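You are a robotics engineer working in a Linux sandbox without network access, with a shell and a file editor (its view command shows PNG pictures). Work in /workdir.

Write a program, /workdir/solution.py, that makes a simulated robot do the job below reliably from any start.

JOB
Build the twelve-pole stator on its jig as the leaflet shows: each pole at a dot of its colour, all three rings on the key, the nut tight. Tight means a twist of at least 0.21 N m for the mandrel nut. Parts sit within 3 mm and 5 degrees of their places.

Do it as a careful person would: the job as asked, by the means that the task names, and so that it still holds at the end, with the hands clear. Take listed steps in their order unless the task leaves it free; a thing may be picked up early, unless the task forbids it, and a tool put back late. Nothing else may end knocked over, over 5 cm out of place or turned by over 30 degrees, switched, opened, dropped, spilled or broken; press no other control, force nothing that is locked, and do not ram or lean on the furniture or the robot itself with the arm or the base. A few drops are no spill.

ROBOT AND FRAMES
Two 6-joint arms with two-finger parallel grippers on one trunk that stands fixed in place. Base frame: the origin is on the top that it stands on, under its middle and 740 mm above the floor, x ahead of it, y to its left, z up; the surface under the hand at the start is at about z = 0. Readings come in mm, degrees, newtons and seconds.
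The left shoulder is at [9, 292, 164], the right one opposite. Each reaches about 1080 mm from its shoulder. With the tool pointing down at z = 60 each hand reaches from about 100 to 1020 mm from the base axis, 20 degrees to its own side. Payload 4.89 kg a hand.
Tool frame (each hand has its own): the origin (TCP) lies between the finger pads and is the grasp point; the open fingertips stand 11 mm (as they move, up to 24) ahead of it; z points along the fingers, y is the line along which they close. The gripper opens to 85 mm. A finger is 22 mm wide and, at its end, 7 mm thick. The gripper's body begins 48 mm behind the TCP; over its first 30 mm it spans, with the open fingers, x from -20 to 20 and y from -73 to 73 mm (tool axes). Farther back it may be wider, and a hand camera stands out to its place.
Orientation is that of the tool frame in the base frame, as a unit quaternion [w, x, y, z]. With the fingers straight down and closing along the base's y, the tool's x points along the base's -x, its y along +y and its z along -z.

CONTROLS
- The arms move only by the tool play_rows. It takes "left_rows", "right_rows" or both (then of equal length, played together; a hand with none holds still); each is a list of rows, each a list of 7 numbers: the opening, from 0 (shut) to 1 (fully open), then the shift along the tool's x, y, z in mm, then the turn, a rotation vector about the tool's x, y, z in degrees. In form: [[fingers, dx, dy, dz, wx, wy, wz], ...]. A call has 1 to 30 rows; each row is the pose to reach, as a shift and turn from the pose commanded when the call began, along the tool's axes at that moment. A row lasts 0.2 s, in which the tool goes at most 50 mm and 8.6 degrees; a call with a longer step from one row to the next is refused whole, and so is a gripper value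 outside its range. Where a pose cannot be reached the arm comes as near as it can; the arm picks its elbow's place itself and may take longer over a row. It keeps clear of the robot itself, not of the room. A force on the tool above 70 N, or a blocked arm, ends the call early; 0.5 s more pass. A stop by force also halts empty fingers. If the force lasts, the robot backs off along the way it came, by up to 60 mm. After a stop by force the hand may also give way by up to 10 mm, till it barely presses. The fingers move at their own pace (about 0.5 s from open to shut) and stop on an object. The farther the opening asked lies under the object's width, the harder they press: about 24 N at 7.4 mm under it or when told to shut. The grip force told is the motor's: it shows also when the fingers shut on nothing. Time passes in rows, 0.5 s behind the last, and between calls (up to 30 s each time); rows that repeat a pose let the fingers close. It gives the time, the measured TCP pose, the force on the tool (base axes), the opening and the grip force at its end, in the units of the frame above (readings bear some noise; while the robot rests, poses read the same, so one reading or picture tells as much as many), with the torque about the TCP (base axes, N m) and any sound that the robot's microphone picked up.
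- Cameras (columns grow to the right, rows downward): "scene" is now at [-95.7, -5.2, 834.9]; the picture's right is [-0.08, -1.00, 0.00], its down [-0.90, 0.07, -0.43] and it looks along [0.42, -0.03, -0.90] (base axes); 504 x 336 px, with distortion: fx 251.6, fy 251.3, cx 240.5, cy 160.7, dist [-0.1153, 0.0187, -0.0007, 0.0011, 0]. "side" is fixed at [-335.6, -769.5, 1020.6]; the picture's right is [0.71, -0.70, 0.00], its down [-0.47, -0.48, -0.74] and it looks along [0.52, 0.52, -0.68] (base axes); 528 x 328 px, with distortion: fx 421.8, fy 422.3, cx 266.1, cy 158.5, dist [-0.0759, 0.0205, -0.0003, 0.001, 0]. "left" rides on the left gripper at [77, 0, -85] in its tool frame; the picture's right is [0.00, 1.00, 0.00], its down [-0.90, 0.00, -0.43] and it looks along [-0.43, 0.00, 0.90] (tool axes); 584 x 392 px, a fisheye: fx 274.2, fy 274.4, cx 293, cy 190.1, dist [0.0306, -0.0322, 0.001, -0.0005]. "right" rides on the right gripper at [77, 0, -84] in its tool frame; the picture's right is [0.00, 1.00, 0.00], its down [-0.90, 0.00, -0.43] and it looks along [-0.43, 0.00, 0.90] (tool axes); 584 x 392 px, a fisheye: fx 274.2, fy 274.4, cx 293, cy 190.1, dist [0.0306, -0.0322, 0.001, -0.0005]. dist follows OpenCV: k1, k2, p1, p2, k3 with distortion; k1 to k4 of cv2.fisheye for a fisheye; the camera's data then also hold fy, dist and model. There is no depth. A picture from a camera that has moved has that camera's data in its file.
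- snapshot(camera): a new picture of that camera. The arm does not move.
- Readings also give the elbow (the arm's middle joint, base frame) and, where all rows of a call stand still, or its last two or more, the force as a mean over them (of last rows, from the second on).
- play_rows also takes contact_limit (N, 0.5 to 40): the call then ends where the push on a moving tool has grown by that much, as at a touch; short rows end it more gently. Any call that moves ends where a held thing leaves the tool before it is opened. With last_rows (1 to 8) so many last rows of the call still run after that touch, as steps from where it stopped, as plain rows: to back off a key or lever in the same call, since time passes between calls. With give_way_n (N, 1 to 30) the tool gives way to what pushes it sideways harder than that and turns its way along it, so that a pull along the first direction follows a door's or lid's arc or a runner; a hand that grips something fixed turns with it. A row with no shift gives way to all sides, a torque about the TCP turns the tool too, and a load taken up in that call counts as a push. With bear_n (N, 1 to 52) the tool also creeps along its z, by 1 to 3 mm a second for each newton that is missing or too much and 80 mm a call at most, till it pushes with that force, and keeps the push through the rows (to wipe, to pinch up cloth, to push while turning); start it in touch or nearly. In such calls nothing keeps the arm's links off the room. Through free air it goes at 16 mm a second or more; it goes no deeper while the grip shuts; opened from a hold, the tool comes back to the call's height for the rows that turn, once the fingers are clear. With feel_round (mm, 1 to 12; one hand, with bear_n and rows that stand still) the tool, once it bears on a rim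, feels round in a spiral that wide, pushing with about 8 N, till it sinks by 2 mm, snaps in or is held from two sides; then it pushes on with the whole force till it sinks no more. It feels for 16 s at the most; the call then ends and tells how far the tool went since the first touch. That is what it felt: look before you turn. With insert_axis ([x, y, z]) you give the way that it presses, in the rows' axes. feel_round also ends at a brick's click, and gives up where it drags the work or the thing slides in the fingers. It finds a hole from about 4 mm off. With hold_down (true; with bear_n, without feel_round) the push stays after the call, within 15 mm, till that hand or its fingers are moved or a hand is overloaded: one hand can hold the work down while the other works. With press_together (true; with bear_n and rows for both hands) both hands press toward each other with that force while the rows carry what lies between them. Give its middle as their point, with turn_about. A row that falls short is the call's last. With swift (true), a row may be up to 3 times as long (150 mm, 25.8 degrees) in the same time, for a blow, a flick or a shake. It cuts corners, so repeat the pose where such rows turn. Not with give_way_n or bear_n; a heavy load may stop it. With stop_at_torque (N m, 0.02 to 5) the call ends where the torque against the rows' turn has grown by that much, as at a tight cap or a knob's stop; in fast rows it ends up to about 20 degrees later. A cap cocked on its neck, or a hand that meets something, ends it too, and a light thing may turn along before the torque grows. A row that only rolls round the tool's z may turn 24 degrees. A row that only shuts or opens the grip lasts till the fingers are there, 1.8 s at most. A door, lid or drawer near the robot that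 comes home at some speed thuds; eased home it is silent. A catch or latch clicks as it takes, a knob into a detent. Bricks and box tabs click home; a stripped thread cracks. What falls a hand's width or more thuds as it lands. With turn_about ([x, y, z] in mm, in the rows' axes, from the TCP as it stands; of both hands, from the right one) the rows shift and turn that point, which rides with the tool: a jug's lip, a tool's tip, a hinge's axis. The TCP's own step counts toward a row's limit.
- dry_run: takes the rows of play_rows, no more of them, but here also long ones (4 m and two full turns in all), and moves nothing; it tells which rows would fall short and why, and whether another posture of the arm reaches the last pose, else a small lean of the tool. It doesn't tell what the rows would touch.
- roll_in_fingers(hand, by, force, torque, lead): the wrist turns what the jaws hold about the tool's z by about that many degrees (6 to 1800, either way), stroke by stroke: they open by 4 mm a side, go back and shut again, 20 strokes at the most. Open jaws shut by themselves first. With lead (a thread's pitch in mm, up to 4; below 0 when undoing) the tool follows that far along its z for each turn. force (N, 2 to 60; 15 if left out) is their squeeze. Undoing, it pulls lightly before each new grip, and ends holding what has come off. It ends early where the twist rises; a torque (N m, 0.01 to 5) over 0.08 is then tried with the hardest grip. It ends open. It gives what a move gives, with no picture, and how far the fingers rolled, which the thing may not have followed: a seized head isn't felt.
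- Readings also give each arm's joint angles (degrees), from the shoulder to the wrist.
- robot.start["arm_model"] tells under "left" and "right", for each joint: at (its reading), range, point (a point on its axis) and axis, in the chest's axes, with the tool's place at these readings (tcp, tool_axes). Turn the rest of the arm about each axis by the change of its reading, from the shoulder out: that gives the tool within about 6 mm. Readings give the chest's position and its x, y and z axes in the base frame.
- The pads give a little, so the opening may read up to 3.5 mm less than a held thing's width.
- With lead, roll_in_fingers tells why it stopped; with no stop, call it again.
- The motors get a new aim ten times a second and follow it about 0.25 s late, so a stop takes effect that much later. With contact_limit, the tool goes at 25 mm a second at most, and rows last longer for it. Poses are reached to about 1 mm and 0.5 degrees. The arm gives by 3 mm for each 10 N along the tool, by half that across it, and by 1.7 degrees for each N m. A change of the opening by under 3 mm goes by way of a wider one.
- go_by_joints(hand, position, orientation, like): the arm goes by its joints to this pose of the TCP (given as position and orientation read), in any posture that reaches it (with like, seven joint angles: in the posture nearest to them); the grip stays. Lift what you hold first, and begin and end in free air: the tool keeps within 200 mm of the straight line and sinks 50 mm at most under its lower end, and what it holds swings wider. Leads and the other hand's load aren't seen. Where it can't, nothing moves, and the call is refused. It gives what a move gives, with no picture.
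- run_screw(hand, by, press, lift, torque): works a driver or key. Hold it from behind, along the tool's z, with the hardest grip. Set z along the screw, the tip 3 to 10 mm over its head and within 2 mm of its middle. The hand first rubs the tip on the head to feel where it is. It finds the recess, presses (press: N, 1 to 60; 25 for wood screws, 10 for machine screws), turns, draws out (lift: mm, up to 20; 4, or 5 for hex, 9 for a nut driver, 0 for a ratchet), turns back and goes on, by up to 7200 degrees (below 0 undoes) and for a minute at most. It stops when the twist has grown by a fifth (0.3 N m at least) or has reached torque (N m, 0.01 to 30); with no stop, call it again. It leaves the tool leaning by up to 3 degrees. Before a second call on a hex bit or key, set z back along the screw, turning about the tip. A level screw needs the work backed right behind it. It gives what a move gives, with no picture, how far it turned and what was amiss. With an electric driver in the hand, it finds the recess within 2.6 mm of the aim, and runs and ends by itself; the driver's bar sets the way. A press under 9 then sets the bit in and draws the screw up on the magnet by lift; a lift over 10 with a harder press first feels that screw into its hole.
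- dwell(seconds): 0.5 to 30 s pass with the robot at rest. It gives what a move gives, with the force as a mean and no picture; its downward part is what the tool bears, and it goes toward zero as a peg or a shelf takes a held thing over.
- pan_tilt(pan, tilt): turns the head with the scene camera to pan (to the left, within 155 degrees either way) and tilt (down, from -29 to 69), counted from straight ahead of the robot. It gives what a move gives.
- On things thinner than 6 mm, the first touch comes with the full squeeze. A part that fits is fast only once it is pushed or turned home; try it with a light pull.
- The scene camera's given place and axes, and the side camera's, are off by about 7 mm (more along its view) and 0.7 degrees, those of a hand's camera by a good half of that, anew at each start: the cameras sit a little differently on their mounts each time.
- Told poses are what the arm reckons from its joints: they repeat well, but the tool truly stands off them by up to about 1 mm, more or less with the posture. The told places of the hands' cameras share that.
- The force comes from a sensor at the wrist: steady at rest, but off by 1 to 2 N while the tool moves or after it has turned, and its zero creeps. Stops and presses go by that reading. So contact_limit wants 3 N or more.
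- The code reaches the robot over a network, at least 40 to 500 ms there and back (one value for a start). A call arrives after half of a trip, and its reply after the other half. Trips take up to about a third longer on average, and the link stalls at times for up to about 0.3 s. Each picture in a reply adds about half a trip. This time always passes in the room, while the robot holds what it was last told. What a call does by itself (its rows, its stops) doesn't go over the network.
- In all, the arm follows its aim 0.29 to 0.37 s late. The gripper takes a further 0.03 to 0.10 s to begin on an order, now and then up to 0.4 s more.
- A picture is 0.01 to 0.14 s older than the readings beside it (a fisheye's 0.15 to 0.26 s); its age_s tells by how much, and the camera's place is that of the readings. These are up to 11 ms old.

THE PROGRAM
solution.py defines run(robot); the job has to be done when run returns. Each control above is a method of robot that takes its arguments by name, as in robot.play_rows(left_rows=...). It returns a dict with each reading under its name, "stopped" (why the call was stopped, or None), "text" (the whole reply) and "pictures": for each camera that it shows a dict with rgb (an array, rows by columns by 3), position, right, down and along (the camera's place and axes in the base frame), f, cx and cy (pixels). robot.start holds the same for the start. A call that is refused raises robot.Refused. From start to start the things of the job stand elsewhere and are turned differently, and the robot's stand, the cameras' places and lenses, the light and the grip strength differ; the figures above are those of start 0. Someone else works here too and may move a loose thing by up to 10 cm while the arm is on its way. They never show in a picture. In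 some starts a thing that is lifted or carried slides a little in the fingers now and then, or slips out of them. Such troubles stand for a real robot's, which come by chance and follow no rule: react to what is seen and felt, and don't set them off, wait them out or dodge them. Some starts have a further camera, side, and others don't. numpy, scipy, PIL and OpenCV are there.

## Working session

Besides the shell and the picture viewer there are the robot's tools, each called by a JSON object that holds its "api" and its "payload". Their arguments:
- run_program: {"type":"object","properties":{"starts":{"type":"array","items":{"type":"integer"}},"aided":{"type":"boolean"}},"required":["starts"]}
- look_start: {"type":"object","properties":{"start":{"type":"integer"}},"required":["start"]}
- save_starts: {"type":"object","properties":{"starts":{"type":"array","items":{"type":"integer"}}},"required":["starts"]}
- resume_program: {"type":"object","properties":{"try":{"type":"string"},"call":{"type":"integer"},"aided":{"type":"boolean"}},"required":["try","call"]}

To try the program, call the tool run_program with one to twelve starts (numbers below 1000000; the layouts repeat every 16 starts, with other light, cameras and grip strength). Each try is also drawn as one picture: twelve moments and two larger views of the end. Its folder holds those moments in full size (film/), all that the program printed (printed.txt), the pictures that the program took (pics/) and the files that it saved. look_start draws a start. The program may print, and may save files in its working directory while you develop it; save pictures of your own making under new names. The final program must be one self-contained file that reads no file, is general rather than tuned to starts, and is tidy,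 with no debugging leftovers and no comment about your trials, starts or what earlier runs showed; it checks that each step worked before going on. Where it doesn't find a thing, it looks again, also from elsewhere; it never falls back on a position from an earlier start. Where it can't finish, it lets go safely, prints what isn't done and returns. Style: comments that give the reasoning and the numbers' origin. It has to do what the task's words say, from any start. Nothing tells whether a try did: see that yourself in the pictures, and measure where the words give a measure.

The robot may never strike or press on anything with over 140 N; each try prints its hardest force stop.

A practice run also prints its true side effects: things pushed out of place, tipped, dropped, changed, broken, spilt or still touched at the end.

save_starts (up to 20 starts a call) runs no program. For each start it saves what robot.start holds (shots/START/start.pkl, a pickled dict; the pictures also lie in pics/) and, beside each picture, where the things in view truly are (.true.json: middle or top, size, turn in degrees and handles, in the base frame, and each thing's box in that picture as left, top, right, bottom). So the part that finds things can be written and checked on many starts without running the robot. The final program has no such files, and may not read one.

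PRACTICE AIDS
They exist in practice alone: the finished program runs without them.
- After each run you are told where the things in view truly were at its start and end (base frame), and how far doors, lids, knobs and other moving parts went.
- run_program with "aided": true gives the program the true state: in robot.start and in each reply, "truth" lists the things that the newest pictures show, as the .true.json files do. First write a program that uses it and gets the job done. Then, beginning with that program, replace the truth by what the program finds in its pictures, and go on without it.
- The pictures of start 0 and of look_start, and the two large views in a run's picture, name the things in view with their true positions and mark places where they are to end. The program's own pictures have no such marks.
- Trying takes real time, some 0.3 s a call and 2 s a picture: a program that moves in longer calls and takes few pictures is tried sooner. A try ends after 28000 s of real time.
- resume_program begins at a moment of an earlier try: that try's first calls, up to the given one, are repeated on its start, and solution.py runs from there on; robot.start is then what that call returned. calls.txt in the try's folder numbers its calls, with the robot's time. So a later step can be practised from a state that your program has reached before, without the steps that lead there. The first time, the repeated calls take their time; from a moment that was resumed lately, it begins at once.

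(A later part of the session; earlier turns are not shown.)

```bash
cd /workdir/dev/src; cat i_bench.py
```

```text
# ---------------------------------------------------------------- the loose parts

HOVER = 42.0      # the open fingers wait this far back from their grip, above any part
TOUCH = 6.0       # N; well above the force sensor's error
CREEP = 1.5       # mm a row: the arm's lag then adds some 8 N to a touch


class Bench:
    """Knows where the loose parts are, picks them up and sets them down."""

    def __init__(self, cell):
        self.cell, self.parts, self.built, self.views = cell, [], [], []
        self.held = None        # arm, part and grip
        self.lost_at = None     # where the part in work was last, if it isn't known where it is now
        self.dropped = set()    # names of parts that may lie anyhow
        self.mishaps = []       # places where a step failed
        self.failed_grips = []  # tool poses at which a finger met something

    def blocks(self, but=None):
        """The jig and the parts as obstacles."""
        jig = self.cell.jig
        return (drum(PLATE_RADIUS, 0, PLATE_TOP, jig) + drum(22.6, 0, 18, jig) + drum(12, 0, KEY_TOP, jig)
                + drum(5, 0, STUD_TOP, jig)
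                + [box for part in self.parts + self.built if part is not but for box in part.blocks()])

    def may_hold_a_part(self, point):
        """Whether a point lies on the open bench. The next job's kit begins 440 mm to the right of the jig."""
        feet = [rod(arm.base * [1, 1, 0], arm.base, 70) for arm in self.cell.arms]
        taken = self.cell.fixtures + feet + drum(PLATE_RADIUS - 3, 0, 30, self.cell.jig)
        return clearance(np.array([[*point[:2], 15, 0]]), taken) > 3 and point[1] > self.cell.jig[1, 3] - 470

    def doubts(self, part):
        return sum(length(place - part.middle) < 15 for place in self.mishaps)

    def lose(self, part):
        """Strikes a part off the list; it will be looked for anew."""
        self.parts = [other for other in self.parts if other is not part]
        self.lost_at = part.middle
        self.mishaps.append(part.middle)

    # Looking

    def overview(self, arm, point, turned_by=0):
        """A view of some 400 mm of the bench round a point."""
        arm.asked_opening = FULL_OPENING
        outward = arm.bearing(point) + turned_by
        return self.cell.view_from(arm, [looking_at(point * [1, 1, 0], distance, outward + yaw, lean, 12)
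                                         for distance in (330, 400) for lean in (10, 0, -10) for yaw in (0, 40, -40)])

    def survey(self, arm, turned_by=0):
        """Each arm looks at the far bench on its own side, and at the near bench round the other arm."""
        side = np.sign(arm.base[1])
        for x, y in ((430, 60), (420, 320), (250, 200), (90, -120), (150, -330)):
            view = self.overview(arm, np.array([x, y * side, 0.0]), turned_by)
            self.views += [view] if view else []

    def note(self, found):
        self.parts = found + [old for old in self.parts if all(length(old.middle - new.middle) > 20 for new in found)]

    def take_stock(self, views, low=(-100, -520), high=(660, 540)):
        self.note(find_parts(views, low, high, self.may_hold_a_part))

    def arms_for(self, point):
        """The arm that reaches a point more easily comes first; neither reaches near its own foot."""
        return sorted(self.cell.arms, key=lambda arm: abs(length((point - arm.base)[:2]) - 500))

    def comb(self, name, views, centre, reach, top):
        """Looks for one part in any attitude and on top of anything, up to a height."""
        solids = [box for part in self.parts + self.built for box in part.blocks()]
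        solids += drum(PLATE_RADIUS, 0, PLATE_TOP, self.cell.jig) + self.cell.fixtures
        solids = [box for box in solids if clearance(np.array([[*centre[:2], 10, 0]]), [box]) < 1.5 * reach]
        middles = layers(centre, reach, 1.6, np.arange(6, top, 4))
        for row in middles:
            row[gaps(at_height(row, 0), solids).min(0) < 3] = middles[-1, -1]
        for view in views:  # its built twins would draw the search to themselves
            view.screens = [*view.screens, *(box for part in self.built if part.name == name for box in part.blocks())]
        fits = [part for part in fit_anyhow(name, middles, views, 10)
                if part.convincing and clearance(at_height(part.middle[None], 0), solids) > 2]
        self.note(sorted(fits, key=lambda part: -part.merit)[:1])

    def search_round(self, name, point):
        """Looks for a lost part as far round a point as it may have been moved or have rolled."""
        def is_missing():
            known = [part for part in self.parts if not self.doubts(part)] + self.built
            return sum(part.name == name for part in known) < len(STEPS[name])

        arm, jig = self.arms_for(point)[0], self.cell.jig[:3, 3]
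        views = list(filter(None, (self.overview(arm, point, angle) for angle in (35, -35))))
        if views:
            self.take_stock(views, point[:2] - 140, point[:2] + 140)
        if is_missing() and length((point - jig)[:2]) < PLATE_RADIUS + 100:
            poses = (looking_at(jig + [0, 0, 30], 240, arm.bearing(jig) + yaw, -2, 10) for yaw in (-90, 0, 90))
            round_jig = list(filter(None, (self.cell.view_from(arm, [pose]) for pose in poses)))
            if round_jig:
                self.comb(name, round_jig, jig, PLATE_RADIUS + 12, STUD_TOP + 16)
        if is_missing() and views and name in self.dropped and name not in POLE_COLOURS:
            self.comb(name, views, point, 140, 32)

    def find(self, name):
        """A part of that name; the whole bench is searched again if none is known."""
        if self.lost_at is not None:
            self.search_round(name, self.lost_at)
            self.lost_at = None
        for turned_by in (45, -45, None):
            parts = [part for part in self.parts if part.name == name]
            if parts:  # one that lies on the jig is in the way of the others
                return max(parts, key=lambda part: part.merit - self.doubts(part) + 3 * (not self.may_hold_a_part(part.middle)))
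            if turned_by is not None:
                self.views = []
                for arm in self.cell.arms:
                    self.survey(arm, turned_by)
                self.take_stock(self.views)
        raise Impasse(f"the {name} part is nowhere in sight")

    def close_view(self, arm, part, views):
        """A close view from another side than those so far. The part is kept out of the hand's shadow."""
        arm.asked_opening, point = FULL_OPENING, part.middle
        screens = self.cell.obstacles(arm) + self.blocks(but=part)

        def is_useful(pose):
            eye = carry(pose, NOMINAL_MOUNT[:3, 3])
            sight = np.column_stack([np.linspace(point, eye, 12), np.linspace(22, 0, 12)])[3:]
            return (clearance(sight, screens) > 0
                    and all(unit(eye - point) @ unit(view.camera[:3, 3] - point) < 0.94 for view in views))  # 20 degrees

        poses = (looking_at(point, distance, arm.bearing(point) + yaw, lean, 10) for distance in (160, 210, 280)
                 for lean in (-6, -20) for yaw in (45, -45, 0, 90, -90, 135, -135))
        return self.cell.view_from(arm, filter(is_useful, poses))

    def inspect(self, arm, part):
        """Locates a part closely with one hand's camera. Returns the views."""
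        views = []
        for _ in range(4):
            view = self.close_view(arm, part, views)
            if view is None:
                break
            views.append(view)
            if len(views) < 2:
                continue
            found = locate(part.name, part.middle, 12, views, part.shape is POLE or part.name in self.dropped)
            if not found.convincing or not all(found.shows_in(view) for view in views):
                self.lose(part)
                raise Setback("it is not where it was")
            found = found.refitted(views)
            if part.name in (*POLE_COLOURS, "nut") or tilt(found.pose) > 45 or find_keyway(found, views):
                part.pose = found.pose
                return views
        raise Unreachable("it can't be seen well enough")

    # Handling

    def plans(self, part, arms, seats, clutter=None):
        """Arms and grips with which a part can be picked up, and then built in or else set down."""
        def failures(grip):
            steps = [apart(part.pose @ grip.pose @ turn(z=flip), tool) for tool in self.failed_grips for flip in (0, 180)]
            return sum(distance < 5 and angle < 10 for distance, angle in steps)

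        for grip in sorted(grips(part, self.cell.fixtures + self.blocks(but=part), clutter), key=failures):
            tool = part.pose @ grip.pose
            for arm in arms:
                if self.cell.reach(arm, [tool @ shift(z=-back) for back in (HOVER, HOVER / 2, 0)], grip.opening):
                    goals = [arm.jig @ seat @ grip.pose for seat in seats]
                    if not grip.fit_to_build or any(self.cell.reach(arm, [shift(z=75) @ goal, goal], grip.width) for goal in goals):
                        yield arm, grip

    def pick_up(self, part, seats):
        first = next(self.plans(part, self.arms_for(part.middle), seats), None)
        arm = first[0] if first else self.arms_for(part.middle)[0]
        for arm in (arm, self.cell.other(arm)):
            try:
                views = self.inspect(arm, part)
            except Unreachable:
                continue
            for _, grip in itertools.islice(self.plans(part, [arm], seats, Clutter(part, views)), 200):
                tool = part.pose @ grip.pose
                arm.asked_opening = grip.opening
                try:
                    self.cell.go(arm, tool @ shift(z=-HOVER), [tool @ shift(z=-HOVER / 2), tool])
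                except Unreachable:
                    continue
                return self.grasp(arm, part, grip, views)
        self.mishaps.append(part.middle)
        raise Setback("no grip on it is in reach")

    def grasp(self, arm, part, grip, views):
        view = arm.look(self.cell.obstacles(arm))
        found = part.refitted(views + [view])
        self.lose(part)  # until it is felt between the fingers
        if not found.shows_in(view) or length(found.middle - part.middle) > 2.5:
            raise Setback("it has moved")
        part.pose = found.pose
        tool = part.pose @ grip.pose
        if (arm.move(tool @ shift(z=-HOVER / 2), pace=5, contact_limit=TOUCH)
                or arm.move(tool, pace=2.5, rest=2, contact_limit=TOUCH)):
            self.failed_grips.append(tool)
            arm.move(tool @ shift(z=-HOVER), pace=10)
            raise Setback("a finger met something")
        arm.set_opening(0)
        if abs(arm.opening - grip.width) > 3.0:
            arm.set_opening(grip.opening)
            arm.move(tool @ shift(z=-HOVER), pace=10)
            raise Setback("the fingers missed it")
        # The pads centre and square the part between them; along them it stays where it was.
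        missed = difference(tool, arm.pose)
        grip.pose, grip.width = grip.pose @ shift(missed[0], 0, missed[2]), arm.opening
        self.held, self.lost_at = (arm, part, grip), None
        self.mishaps.pop()
        arm.move(shift(z=8) @ arm.aim, pace=4)
        arm.move(arm.aim @ shift(z=8 - HOVER), pace=15)

    def feel_held(self):
        arm, _, grip = self.held
        if abs(arm.opening - grip.width) > 4.0:
            raise Setback("it has slipped from the fingers")

    def see_held(self, view):
        """Makes sure that the part has not slid or turned between the pads. One view tells too
        little of where it has gone to build it in like that, but enough to set it down."""
        self.feel_held()
        _, part, grip = self.held
        expected = view.tool @ inverse(grip.pose)
        fits = [Part(part.name, view.tool @ shift(x, 0, z) @ inverse(grip.pose), [view], (4, 0.3, 4, 0.5, 2, 0.5),
                     stages=(1.5, 1.0), axes=grip.pose) for x, z in ((0, 0), (0, 4), (0, 9), (5, 4), (-4, 2))]
        found = max(fits, key=lambda fitted: fitted.score * fitted.edges)
        middle = carry(expected, part.shape.middle)
        slide = length(np.cross(found.middle - middle, unit(middle - view.camera[:3, 3])))
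        log('  held', round(slide,1), (view.tool[:3,:3].T@(found.middle-middle)).round(1), round(apart(found.pose, expected)[1],1), np.array([found.score, found.edges]), trh(self, view))
        if slide > 1.5 or apart(found.pose, expected)[1] > 4 or found.edges < 0.35:
            grip.pose = inverse(found.pose) @ view.tool
            raise Setback("it has slid in the fingers")

    def free_spots(self, near):
        """Plain places on the bench with room all round, nearest first."""
        spots = level_grid((140, -380), (480, 380), 20, 0).reshape(-1, 3)
        feet = [rod(arm.base * [1, 1, 0], arm.base, 120) for arm in self.cell.arms]  # with the berth that the robot keeps
        obstacles = self.cell.fixtures + feet + self.blocks()
        for point in sorted(spots, key=lambda point: length(point - near)):
            if clearance(np.array([[*point[:2], 10, 0]]), obstacles) > 55:
                area = point + level_grid((-36, -36), (36, 36), 1.5, 0)
                for view in best_views(self.views, point, 1):
                    shade = cv2.GaussianBlur(np.log(view.sample(area)[0].mean(-1).clip(0) + 15), (0, 0), 1)
                    if view.shows(area).all() and np.abs(shade - cv2.GaussianBlur(shade, (0, 0), 2)).max() < 0.04:
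                        yield point

    def release(self, spare):
        arm, part, grip = self.held
        part.pose = arm.pose @ inverse(grip.pose)
        self.held, self.lost_at = None, part.middle
        arm.set_opening(grip.width + spare)

    def set_down(self):
        """Stands the held part on a free spot, as upright as the grip allows."""
        arm, part, grip = self.held
        obstacles = self.blocks() + [bench_block(-10)]
        for point in self.free_spots(arm.pose[:3, 3]):
            for yaw in range(0, 360, 30):
                attitude = turn(z=heading(arm.pose) - heading(grip.resting @ grip.pose) + yaw) @ grip.resting
                pose = shift(*point[:2], resting_height(part.shape, attitude)) @ attitude @ shift(*-part.shape.middle)
                tool = pose @ grip.pose
                way = [shift(z=60) @ tool, tool, shift(z=5) @ tool @ shift(z=-HOVER)]
                reach = self.cell.reach(arm, way, grip.opening)
                if not reach or reach[0] < 8 or clearance(hand_balls(tool, grip.opening), obstacles) < 8:
                    continue
                try:
                    self.cell.go(arm, way[0], way[1:])
                except Unreachable:
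                    continue
                self.feel_held()
                if arm.move(shift(z=20) @ tool, pace=5, contact_limit=TOUCH):  # something has been put there
                    arm.move(way[0])
                    break
                arm.move(shift(z=-3) @ tool, pace=CREEP, contact_limit=3)
                self.release(11)
                self.note([part])
                self.lost_at = None
                arm.move(shift(z=5) @ arm.aim @ shift(z=-HOVER), pace=12)
                return
        raise Impasse("there is no place to set a part down")

    def free_hand(self):
        """Sets down what a hand holds, or notes where it was lost."""
        if not self.held:
            return
        arm, part, grip = self.held
        arm.set_opening(0)
        if abs(arm.opening - grip.width) > 4.0 or tilt(grip.resting) > 20:
            self.dropped.add(part.name)
        if arm.opening < 1.0:
            self.held, self.lost_at = None, arm.pose[:3, 3]
        else:
            grip.width = arm.opening
            self.set_down()
```

```bash
cd /workdir/dev/src; cat f_arm.py g_cell.py h_grips.py
```

```text
# ---------------------------------------------------------------- keeping clear

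class Setback(Exception):
    """A step did not go as planned."""


class Unreachable(Setback):
    """A move was not begun, since the arm can't make it."""


class Impasse(Exception):
    """The job can't go on."""


def block(low, high, pose=np.eye(4), rounding=0.0):
    """An obstacle: a box between two corners in the pose's frame, grown by a rounding."""
    low, high = np.array(low, float), np.array(high, float)
    return inverse(pose @ shift(*(low + high) / 2)), (high - low) / 2, rounding


def rod(start, end, radius):
    along = unit(np.subtract(end, start))
    across = unit(np.cross(along, [0.31, 0.57, 0.76]))
    return block((0, 0, 0), (0, 0, length(np.subtract(end, start))),
                 frame(across, np.cross(along, across), along, start), radius)


def gaps(balls, obstacles):
    """The gap of each obstacle to each ball (a row of x, y, z and radius)."""
    poses, halves, roundings = map(np.array, zip(*obstacles))
    beyond = np.abs(balls[:, :3] @ poses[:, :3, :3].swapaxes(1, 2) + poses[:, None, :3, 3]) - halves[:, None]
    return np.linalg.norm(np.maximum(beyond, 0), axis=2) + np.minimum(beyond.max(2), 0) - roundings[:, None] - balls[:, 3]


def clearance(balls, obstacles):
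    return gaps(balls, obstacles).min()


def drum(radius, low, high, pose):
    """An upright cylinder, as a star of boxes."""
    half = 0.27 * radius
    return [block((-radius, -half, low), (radius, half, high), pose @ turn(z=angle)) for angle in range(0, 180, 30)]


def bench_block(top):
    return block((-2000, -2000, -100), (2000, 2000, top))


# The head's mast with its bracket and foot, as triangulated.
MAST = [rod((0, 0, 105), (-200, 0, 800), 18), block((-110, -25, 85), (74, 25, 108)),
        block((-20, -20, -50), (20, 20, 60), rounding=25), block((-240, -70, 770), (-60, 70, 920))]


def walls(jig):
    """The jig is bolted to the bench, 615 mm from the wall on the left and 500 mm from the one behind."""
    place = shift(*jig[:2, 3])
    return [block((-2000, 612, -100), (2000, 900, 2000), place), block((497, -2000, -100), (800, 2000, 2000), place)]


def leaflet_block(foot):
    half = LEAFLET_WIDTH / 2 + 10
    return block((0, -half, 0), (140, half, LEAFLET_HEIGHT), foot @ turn(y=LEAFLET_LEAN))


# ---------------------------------------------------------------- the arms

DOWN = turn(y=180)      # the fingers point down, the camera is on the robot's side
FULL_OPENING = 85.0
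ROW_SHIFT, ROW_TURN = 45.0, 8.0  # a little under a row's limits
TRAVEL_HEIGHT = 160.0   # of the TCP: a held pole clears the mandrel by 20 mm


def finger_points(opening):
    """Points all over the fingers and their links, in the tool frame."""
    boxes = gripper_boxes(opening)[:-1]
    shares = np.array(list(itertools.product(np.linspace(0, 1, 4), np.linspace(0, 1, 3), np.linspace(0, 1, 4))))
    return (boxes[:, :1] + shares * (boxes[:, 1:] - boxes[:, :1])).reshape(-1, 3)


def hand_balls(tool, opening):
    """Balls that stand for fingers, palm, wrist and camera."""
    rest = np.array([[0, 0, -90, 42], [0, 0, -120, 42], [0, 0, -160, 42], [0, 0, -200, 45], [0, 0, -255, 48],
                     [80, 0, -98, 26], [48, 0, -115, 24]])
    balls = np.vstack([at_height(finger_points(opening), 0), rest])
    return np.column_stack([carry(tool, balls[:, :3]), balls[:, 3]])


class Arm:
    """One arm: its geometry, its moves and its camera."""

    def __init__(self, robot, hand):
        self.robot, self.hand = robot, hand
        model = robot.start["arm_model"][hand]
        chest = frame(*robot.start["chest axes"], robot.start["chest position"])
        self.used = np.any(model["axis"], axis=1)  # of the seven joints told, six exist
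        self.rest_points = carry(chest, model["point"])[self.used]
        self.rest_axes = np.array([unit(axis) for axis in np.array(model["axis"])[self.used] @ chest[:3, :3].T])
        self.rest_joints = np.array(model["at"])[self.used]
        self.rest_tool = chest @ frame(*model["tool_axes"], model["tcp"])
        self.limits = np.array(model["range"])[self.used] + [4, -4]
        self.limits[2] = 15, 156  # short of straight, and of the forearm meeting the arm's foot
        self.base = self.rest_points[0]
        self.mount, self.jig, self.parked_at = NOMINAL_MOUNT, None, None
        self.read(robot.start)
        self.aim, self.asked_opening = self.pose, FULL_OPENING

    # Geometry

    def bearing(self, point):
        return np.degrees(np.arctan2(point[1] - self.base[1], point[0] - self.base[0]))

    def chain(self, joints):
        """The tool's pose, and each joint's point and axis."""
        moved, points, axes = np.eye(4), [], []
        for point, axis, angle in zip(self.rest_points, self.rest_axes, joints - self.rest_joints):
            points.append(carry(moved, point))
            axes.append(moved[:3, :3] @ axis)
            swing = turn(*axis * angle)
            swing[:3, 3] = point - swing[:3, :3] @ point
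            moved = moved @ swing
        return moved @ self.rest_tool, np.array(points), np.array(axes)

    def solve(self, pose, near=None):
        """Joint angles for a pose, with the elbow up or close to given ones; None if out of reach."""
        if near is None:
            wrist = carry(pose, [0, 0, -242]) - self.base
            # The wrist sits 134 mm to the inner side of the arm's plane.
            swing = np.arctan2(wrist[1], wrist[0]) * self.rest_axes[0, 2] - np.arcsin(min(1, 134 / length(wrist[:2])))
            joints = np.array([np.degrees(swing), 10.0, 110.0, 120.0, 90.0, 0.0])
            now = self.chain(joints)[0]
            twist = inverse(now) @ pose
            joints[5] = np.degrees(np.arctan2(twist[1, 0] - twist[0, 1], twist[0, 0] + twist[1, 1]))
            joints[5] *= np.sign(self.rest_axes[5] @ self.rest_tool[:3, 2])
        else:
            joints = np.array(near, float)
        for _ in range(20):
            now, points, axes = self.chain(joints)
            error = np.concatenate([pose[:3, 3] - now[:3, 3], rotation_vector(pose @ inverse(now))])
            if length(error) < 0.05:
                joints[5] = wrap(joints[5]) if near is None else joints[5]
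                return joints if (joints == joints.clip(*self.limits.T)).all() and 20 < joints[4] < 160 else None
            jacobian = np.vstack([np.radians(np.cross(axes, now[:3, 3] - points)).T, axes.T])
            step = np.linalg.solve(jacobian.T @ jacobian + 1e-3 * np.eye(6), jacobian.T @ error)
            joints += step * min(1.0, 30 / np.abs(step).max())
        return None

    def links(self, joints):
        """The tool's pose and the links as (start, end, radius), from the foot outward."""
        tool, (base, shoulder, elbow, wrist1, wrist2, wrist3), _ = self.chain(joints)
        inward = unit(shoulder - base)
        return tool, [(base * [1, 1, 0], base * [1, 1, 0.1], 76), (base * [1, 1, 0], base * [1, 1, 1.1], 62),
                      (base, shoulder + 20 * inward, 64), (shoulder, elbow + 131 * inward, 56),
                      (elbow, elbow + 150 * inward, 63), (elbow, wrist1, 46),
                      (wrist1 - 15 * inward, wrist2, 46), (wrist2 + 15 * unit(wrist2 - wrist3), wrist3, 46)]

    def body(self, joints):
        """The whole arm as obstacles for the other one."""
        tool, links = self.links(joints)
        return [rod(*link) for link in links] + [block((-45, -75, -300), (105, 75, 25), tool)]

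    def room(self, joints, opening, obstacles):
        """The least gap of the arm to the obstacles, to itself and, but for the hand, to the work."""
        tool, links = self.links(joints)
        hand = hand_balls(tool, opening)
        rest = np.vstack([at_height(np.linspace(start, end, 2 + int(length(end - start) / 50)), radius)
                          for start, end, radius in links[2:]])
        work = [bench_block(47)]  # up to the top of a pole on a tray
        work += [] if self.jig is None else [rod(self.jig[:3, 3], carry(self.jig, [0, 0, 45]), 55)]
        return min(clearance(np.vstack([hand, rest]), obstacles), clearance(rest, work),
                   clearance(hand, [rod(*link) for link in links[:6]]))

    def swing_through(self, postures):
        """Joint angles and poses, a row apart, along straight lines in joint space."""
        path = []
        for start, end in zip(postures, postures[1:]):
            probes = [self.chain(joints)[0] for joints in np.linspace(start, end, 7)]
            rows = 6 * np.max([np.divide(apart(a, b), (ROW_SHIFT, ROW_TURN)) for a, b in zip(probes, probes[1:])])
            path += [(joints, self.chain(joints)[0]) for joints in np.linspace(start, end, int(rows) + 2)[1:]]
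        return path

    def route(self, start, goal, opening, obstacles):
        """A free path between two postures, or None. It rises, crosses and comes down,
        by a wider way where the short one is blocked."""
        ends = [self.chain(joints)[0] for joints in (start, goal)]
        needed = min(12.0, *(self.room(joints, opening, obstacles) - 1 for joints in (start, goal)))
        lowest = min(TRAVEL_HEIGHT, *(pose[2, 3] for pose in ends)) - 8

        def above(joints, pose, height, inward):
            aside = inward * unit(np.array([300.0, 1.0]) - pose[:2, 3])
            rise = max(0.0, height - pose[2, 3])
            return [self.solve(shift(*aside * share ** 2, rise * share) @ pose, joints) for share in (0.3, 0.6, 1.0)]

        detours = [(TRAVEL_HEIGHT, 0), (TRAVEL_HEIGHT, 70), (280, 0), (280, 70), (TRAVEL_HEIGHT, 160), (380, 160)]
        rises, descents = ([above(joints, pose, *detour) for detour in detours] for joints, pose in zip((start, goal), ends))
        own_side = self.solve(shift(330, 0.3 * self.base[1], 280) @ DOWN)
        own_side[5] = (start[5] + goal[5]) / 2
        for first, last, stops in sorted(itertools.product(range(6), range(6), range(2)), key=sum):
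            postures = [start, *rises[first], *[own_side] * stops, *descents[last][::-1], goal]
            if any(joints is None for joints in postures):
                continue
            postures = [start] + [b for a, b in zip(postures, postures[1:]) if np.abs(a - b).max() > 0.05]
            path = self.swing_through(postures)
            if all(pose[2, 3] > lowest and self.room(joints, opening, obstacles) > needed for joints, pose in path):
                return [pose for _, pose in path] or ends[1:]
        return None

    # Moves

    def read(self, reply):
        w, x, y, z = reply[self.hand + "_orientation"]
        self.pose = shift(*reply[self.hand + "_position"])
        self.pose[:3, :3] = Rotation.from_quat([x, y, z, w]).as_matrix()
        self.joints = np.array(reply[self.hand + "_joint angles"])[self.used]
        self.opening = float(np.clip(reply[self.hand + "_width"], 0, FULL_OPENING))
        self.force = np.array(reply.get(self.hand + "_mean force", reply[self.hand + "_wrist_force"]))
        self.reply = reply

    def rows(self, poses):
        return {self.hand + "_rows": [[self.asked_opening / FULL_OPENING, *difference(self.aim, pose).tolist()]
                                      for pose in poses]}

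    def follow(self, poses, **options):
        """Plays a row for each pose. Returns True if a touch that was asked for ended it.

        Rows count from the pose last commanded, which the robot doesn't tell, so it is kept here.
        """
        for first in range(0, len(poses), 20):  # 20 rows turn by less than half a turn
            part = poses[first:first + 20]
            self.read(self.robot.play_rows(**self.rows(part), **options))
            self.parked_at = None
            stopped = self.reply["stopped"]
            if stopped and "as was asked" in stopped:
                # The command now lies on the line that was played, as far along as the tool got.
                line = difference(self.aim, part[-1])
                share = difference(self.aim, self.pose)[:3] @ line[:3] / max(line[:3] @ line[:3], 1e-6)
                self.aim = self.aim @ nudge(line * np.clip(share, 0, 1))
                return True
            if stopped or "out of reach" in self.reply["text"] or apart(self.pose, part[-1])[0] > 15:
                self.aim = self.pose
                raise Setback((stopped or f"the {self.hand} arm fell short").split(";")[0])
            self.aim = part[-1]
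        return False

    def confirm(self, poses, by_any_way=False):
        """Asks the robot too, which keeps a wider berth of itself than the model here does."""
        answer = self.robot.dry_run(**self.rows(poses))["text"]
        if "fall short" in answer and not (by_any_way and "another posture" in answer):
            log('  unreachable', poses[-1][:3,3], answer[answer.find('('):][:110])
            raise Unreachable(answer)

    def renew_aim(self):
        """The commanded pose drifts from the one kept here, by a little at each stop. A move by joints sets it anew."""
        x, y, z, w = Rotation.from_matrix(self.aim[:3, :3]).as_quat().tolist()
        try:
            self.read(self.robot.go_by_joints(hand=self.hand, position=self.aim[:3, 3].tolist(), orientation=[w, x, y, z],
                                              like=self.reply[self.hand + "_joint angles"]))
        except self.robot.Refused as refusal:
            raise Unreachable(str(refusal)) from None

    def move(self, pose, pace=ROW_SHIFT, rest=0, **options):
        """Goes straight to a pose at pace mm a row, and stays for some rows."""
        line = difference(self.aim, pose)
        count = int(max(length(line[:3]) / pace, length(line[3:]) / ROW_TURN)) + 1
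        return self.follow([self.aim @ nudge(line * (i + 1) / count) for i in range(count)] + [pose] * rest, **options)

    def set_opening(self, opening, rest=3):
        self.asked_opening = float(np.clip(opening, 0, FULL_OPENING))
        self.follow([self.aim] * rest)

    def roll(self, by, lead, torque):
        """Turns a nut between the fingers, and leaves them open. Returns whether the torque was reached."""
        self.read(self.robot.roll_in_fingers(hand=self.hand, by=by, lead=lead, torque=torque))
        self.aim, self.asked_opening = self.pose, self.opening
        log('  roll', self.pose[:3,3], self.reply['text'][self.reply['text'].find('fingers rolled'):].replace(chr(10),'|'))
        return "rose to the torque asked for" in self.reply["text"]

    def look(self, obstacles=()):
        picture = self.robot.snapshot(camera=self.hand)["pictures"][self.hand]
        # The picture tells the tool's turn with one digit more than the readings do.
        tool = frame(picture["right"], picture["down"], picture["along"], picture["position"]) @ inverse(NOMINAL_MOUNT)
        tool[:3, 3] = self.pose[:3, 3]
        fingers = [block(*box, tool) for box in gripper_boxes(self.opening)[:-1]]
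        return View(picture, tool @ self.mount, self.hand, tool, [*fingers, *obstacles])


def looking_at(point, distance, yaw, lean, above_middle=0.0):
    """The tool pose whose camera has the point at that distance, so many degrees above the
    picture's middle. The camera looks straight down at a lean of 25.5 degrees."""
    pose = turn(z=yaw) @ DOWN @ turn(y=lean)
    return shift(*point - carry(pose @ NOMINAL_MOUNT @ turn(x=above_middle), [0, 0, distance])) @ pose


# ---------------------------------------------------------------- the two arms together

# An idle arm stands upright, with its hand 690 mm up and so above the other arm. Only
# its shoulder is then in the way, and that is swung to one of these angles.
PARKING_SWINGS = (10.0, 35.0, 60.0, 75.0, -12.0)


def parked(swing):
    return np.array([swing, 0.0, 32.0, 32.0, 90.0, 0.0])


class Cell:
    """Moves one arm at a time, with the other one out of its way."""

    def __init__(self, robot):
        self.robot = robot
        self.arms = [Arm(robot, "left"), Arm(robot, "right")]
        self.leaflet = find_leaflet(self.fixed_view(robot.start["pictures"]["scene"]))
        self.fixtures = MAST + [leaflet_block(self.leaflet)]
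        self.jig = None

    @staticmethod
    def fixed_view(picture):
        return View(picture, frame(picture["right"], picture["down"], picture["along"], picture["position"]))

    def other(self, arm):
        return self.arms[arm is self.arms[0]]

    def obstacles(self, arm, swing=None):
        other = self.other(arm)
        return self.fixtures + other.body(other.joints if swing is None else parked(swing))

    def reach(self, arm, poses, opening):
        """How an arm can take some poses in a row: the room that it has there (up to
        20 mm), its first posture and the other arm's swing. None if it can't."""
        postures = []
        for pose in poses:
            postures.append(arm.solve(pose, postures[-1] if postures else None))
            if postures[-1] is None:
                return None
        best = None
        for swing in sorted(PARKING_SWINGS, key=lambda swing: swing != self.other(arm).parked_at):
            obstacles = self.obstacles(arm, swing)
            room = min(20.0, *(arm.room(joints, opening, obstacles) for joints in postures))
            if room > (best[0] + 0.5 if best else 2.0):
                best = room, postures[0], swing
            if room >= min(20.0, *(arm.room(joints, opening, self.fixtures) for joints in postures)):
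                break
        return best

    def travel(self, arm, joints, pose=None, then=()):
        path = arm.route(arm.joints, joints, max(arm.opening, arm.asked_opening), self.obstacles(arm))
        if path is None:
            raise Unreachable(f"no free way for the {arm.hand} arm")
        path += [path[-1] if pose is None else pose] * 2  # at rest, so that a picture taken next is not one from the way
        for first in range(0, len(path), 20):
            arm.confirm(path[first:first + 20] + list(then if first + 20 >= len(path) else ()))
            arm.follow(path[first:first + 20])

    def park(self, arm, swing):
        if arm.parked_at != swing:
            self.travel(arm, parked(swing))
            arm.parked_at = swing

    def go(self, arm, pose, then=()):
        """Brings an arm to a pose, such that the poses which follow can be taken too."""
        way = self.reach(arm, [pose, *then], arm.asked_opening or arm.opening)
        if way is None:
            raise Unreachable(f"the {arm.hand} arm can't reach {np.round(pose[:3, 3])}")
        _, joints, swing = way
        if self.other(arm).parked_at != swing:
            try:
                self.park(self.other(arm), swing)
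            except Unreachable:
                self.park(arm, PARKING_SWINGS[0])
                self.park(self.other(arm), swing)
        if then:
            arm.confirm([min(then, key=lambda pose: pose[2, 3])], by_any_way=True)
        self.travel(arm, joints, pose, then)
        if then or apart(arm.aim, arm.pose)[0] > 3:
            arm.renew_aim()

    def view_from(self, arm, poses):
        """A picture from the first of the poses that the arm gets to with room to spare."""
        for pose in poses:
            if self.jig is not None and clearance(hand_balls(pose, arm.asked_opening), drum(30, 0, 95, self.jig)) < 10:
                continue  # too near the finished stack's top
            way = self.reach(arm, [pose], arm.asked_opening)
            if way and way[0] >= 15:
                try:
                    self.go(arm, pose)
                    return arm.look(self.obstacles(arm))
                except Unreachable:
                    continue
        return None

    def calibrate(self, arm):
        """Finds the jig and this hand's camera mount. Returns the views taken."""
        arm.asked_opening = FULL_OPENING
        for y in (0, 150, -150, 0):
            overview = self.view_from(arm, [looking_at(np.array([300, y, 0]), 380, 0, 15)])
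            jig = overview and find_jig(overview)
            if jig is None:
                continue
            if self.jig is None:
                self.fixtures += walls(jig)
            self.jig = jig
            # Views from all round tell the mount's shift from the jig's; different leans tell its height.
            middle, views = carry(jig, [0, 0, PLATE_TOP]), [overview]
            for yaw, distance, lean, above in ((90, 230, 0, 5), (10, 210, 20, 8), (-50, 280, -18, 0),
                                               (-100, 215, 0, 18), (-180, 235, 0, 0)):
                yaws = (yaw + np.array([0, 15, -15, 35, -35, -60, 100])) * np.sign(arm.base[1])
                view = self.view_from(arm, [looking_at(middle, distance, angle, lean, above) for angle in yaws])
                views += [view] if view else []
            mount, jig, misfit = calibrate(views, jig)
            jig = face_the_key(views, jig) if misfit < 0.5 else None
            if jig is not None:
                arm.mount, arm.jig, self.jig = mount, jig, jig
                return views
        raise Setback("the jig was not found")


# ---------------------------------------------------------------- grips

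def all_round(step, x=0.0, start=0):
    return [shift(x) @ turn(z=angle) for angle in range(start, 360, step)]


# Where the pads can press on a part. A hold has frames in which the pads close along y
# and touch along z; then the width, the lowest and highest z of the contact, and the z
# that the pads must stay above. Only a part's first hold leaves room for building it in.
HOLDS = {
    "hub": [(all_round(30), 58.0, 5, 20, 1)],                                        # on the teeth
    "flange": [(all_round(15), 33.8, 9, 16.7, 7), (all_round(15), 56.8, 0, 3.5, -9)],  # on the boss, on the rim
    "star ring": [(all_round(15), 54.0, 1.8, 8.4, 1.5)],                             # above the tabs
    "terminal ring": [(all_round(15), 57.0, 1.5, 8, 1)],
    "nut": [(all_round(15), 29.6, 12, 22.5, 4)],                                     # on the head
    **dict.fromkeys(POLE_COLOURS, [
        (all_round(180, start=90), 20.6, 32.4, 41.4, 29),                            # on the flanges, above the steel
        (all_round(180, -1.2, 90), 30.0, 9, 27, 2),                                  # on dovetail and shoe
        (all_round(180, 9.5), 25.0, 7.5, 27.5, 2),                                   # on the shoe's edges
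        (all_round(180, 8.0), 22.6, 30, 41, 29),                                     # on the outer flange's edges
        ([shift(z=20.7) @ turn(x=angle) for angle in (90, -90)], 41.4, -7, 7, -30)])}  # on top and bottom
STEEPEST = 61.0  # the hand's lean from upright at which its body nears the bench


def slant(tool):
    return 180.0 - tilt(tool)


class Grip:
    """A way to hold a part. pose is the tool's in the part's frame."""

    def __init__(self, part, pose, rank, width, opening):
        self.pose, self.width, self.opening = pose, width, opening
        # A pole must go deep into its slot before it is let go, and the nut is turned about the tool's axis.
        steepest = 16 if part.shape is POLE or part.name == "flange" else 1 if part.name == "nut" else 31
        self.fit_to_build = rank == 0 and slant(pose) < steepest and abs(carry(inverse(pose), [0, 0, part.shape.height])[0]) < 6
        # The attitude in which the part can be set down: as upright as the hand, which must
        # not come under it, allows. If there is none, then as it lay.
        self.resting = attitude_of(part.pose)
        axis = unit(np.cross([0, 0, 1], pose[:3, 2]) + 1e-6 * pose[:3, 1])
        for lean in (58, 45, 30) if abs(pose[2, 1]) < 0.5 else ():
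            attitude = turn(*axis * max(0.0, slant(pose) - lean))
            balls = hand_balls(attitude @ pose, opening)
            if (balls[:, 2] - balls[:, 3]).min() > carry(attitude, part.shape.corners)[:, 2].min() - 1:
                self.resting = attitude
                break


class Clutter:
    """Where views show sharp edges round a part: low things without a model, such as a tray's rim."""
    HEIGHT, REACH = 13.0, 90

    def __init__(self, part, views):
        self.corner = part.middle[:2] - self.REACH
        grid = level_grid(self.corner, self.corner + 2 * self.REACH, 1.0, 9.0)
        edges = np.full(grid.shape[:2], np.inf, np.float32)
        for view in views:
            shade = np.log(view.sample(grid)[0].mean(-1).clip(0) + 15)
            sharp = np.abs(cv2.GaussianBlur(shade, (0, 0), 1) - cv2.GaussianBlur(shade, (0, 0), 2))
            outline = np.zeros(grid.shape[:2], np.uint8)
            eye, corners = view.camera[:3, 3], carry(part.pose, part.shape.corners)
            cast = eye + (corners - eye) * (9.0 - eye[2]) / (corners[:, 2:] - eye[2])
            cv2.fillConvexPoly(outline, cv2.convexHull((cast[:, :2] - self.corner)[:, ::-1].astype(np.int32)), 1)
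            clear = ~grow(outline | ~view.shows(grid), 3)
            edges = np.where(clear, np.minimum(edges, ndimage.maximum_filter(sharp * clear, 7)), edges)
        self.edges = np.clip(np.where(np.isfinite(edges), edges, 0) / 0.03 - 0.5, 0, 1)

    def under(self, points):
        low = points[points[:, 2] < self.HEIGHT]
        return ndimage.map_coordinates(self.edges, (low[:, :2] - self.corner).T, order=0).max(initial=0.0)


def pad_placings(part):
    """Tool poses on each hold, from all sides and as deep as the bench allows,
    with the hold's rank and width and the length of the contact."""
    bench = carry(part.pose, part.shape.corners)[:, 2].min() + 1.0
    for rank, (frames, width, low, high, lowest) in enumerate(HOLDS[part.name]):
        line, tip = np.linspace([0, 0, low], [0, 0, high], 21), fingertip(width)
        corners = np.array(list(itertools.product((-11, 11), (-width / 2 - 9, width / 2 + 9), [tip])))
        for hold, lean in itertools.product(frames, range(-180, 180, 15)):
            attitude = DOWN @ turn(y=lean)
            steepness = np.cos(np.radians(slant(part.pose @ hold @ attitude)))
            for aside in (0, -7, 7) if steepness > np.cos(np.radians(STEEPEST)) else ():
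                pose = shift(*line.mean(0)) @ attitude @ shift(aside, 0, max((high - low) / 2, 3.0) - tip)
                too_deep = [0.0, (bench - carry(part.pose @ hold @ pose, corners)[:, 2].min()) / steepness]
                if abs(lean) < 80:
                    too_deep.append((lowest - carry(pose, corners)[:, 2].min()) / np.cos(np.radians(lean)))
                pose = pose @ shift(z=-max(too_deep))
                on_pad = carry(inverse(pose), line)
                contact = (high - low) * np.mean((np.abs(on_pad[:, 0]) < 11) & (on_pad[:, 2] < tip + 0.1))
                # From the side, pads that must stay above a pole's steel would reach onto it.
                if contact > 3.0 and (abs(lean) < 80 or lowest < 20):
                    yield hold @ pose, rank, width, contact - abs(aside) / 7


def grips(part, obstacles, clutter=None):
    """The grips on a part that leave the hand clear of the obstacles, best first."""
    near = [obstacle for obstacle in obstacles if clearance(at_height(part.middle[None], 0), [obstacle]) < 200]
    near.append(bench_block(-8))  # only keeps the hand's body off the bench
    found = []
    for pose, rank, width, contact in pad_placings(part):
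        tool = part.pose @ pose
        for spare in (11.0, 6.0):
            balls = hand_balls(tool, width + spare)
            gap = clearance(balls, near)
            if gap > 4:
                break
        grip = Grip(part, pose, rank, width, width + spare)
        cost = ((slant(tool) / 40) ** 2 + (slant(grip.resting @ pose) / 40) ** 2 + slant(pose) / 60
                + tilt(grip.resting) / 6 + 12 / contact + 6 / np.clip(gap, 0.1, 8) + 6 / spare
                + 4 * (not grip.fit_to_build) + (3 * clutter.under(balls) if clutter else 0))
        found += [(cost, grip)] if gap > 1.5 else []
    return [grip for _, grip in sorted(found, key=lambda entry: entry[0])]
```

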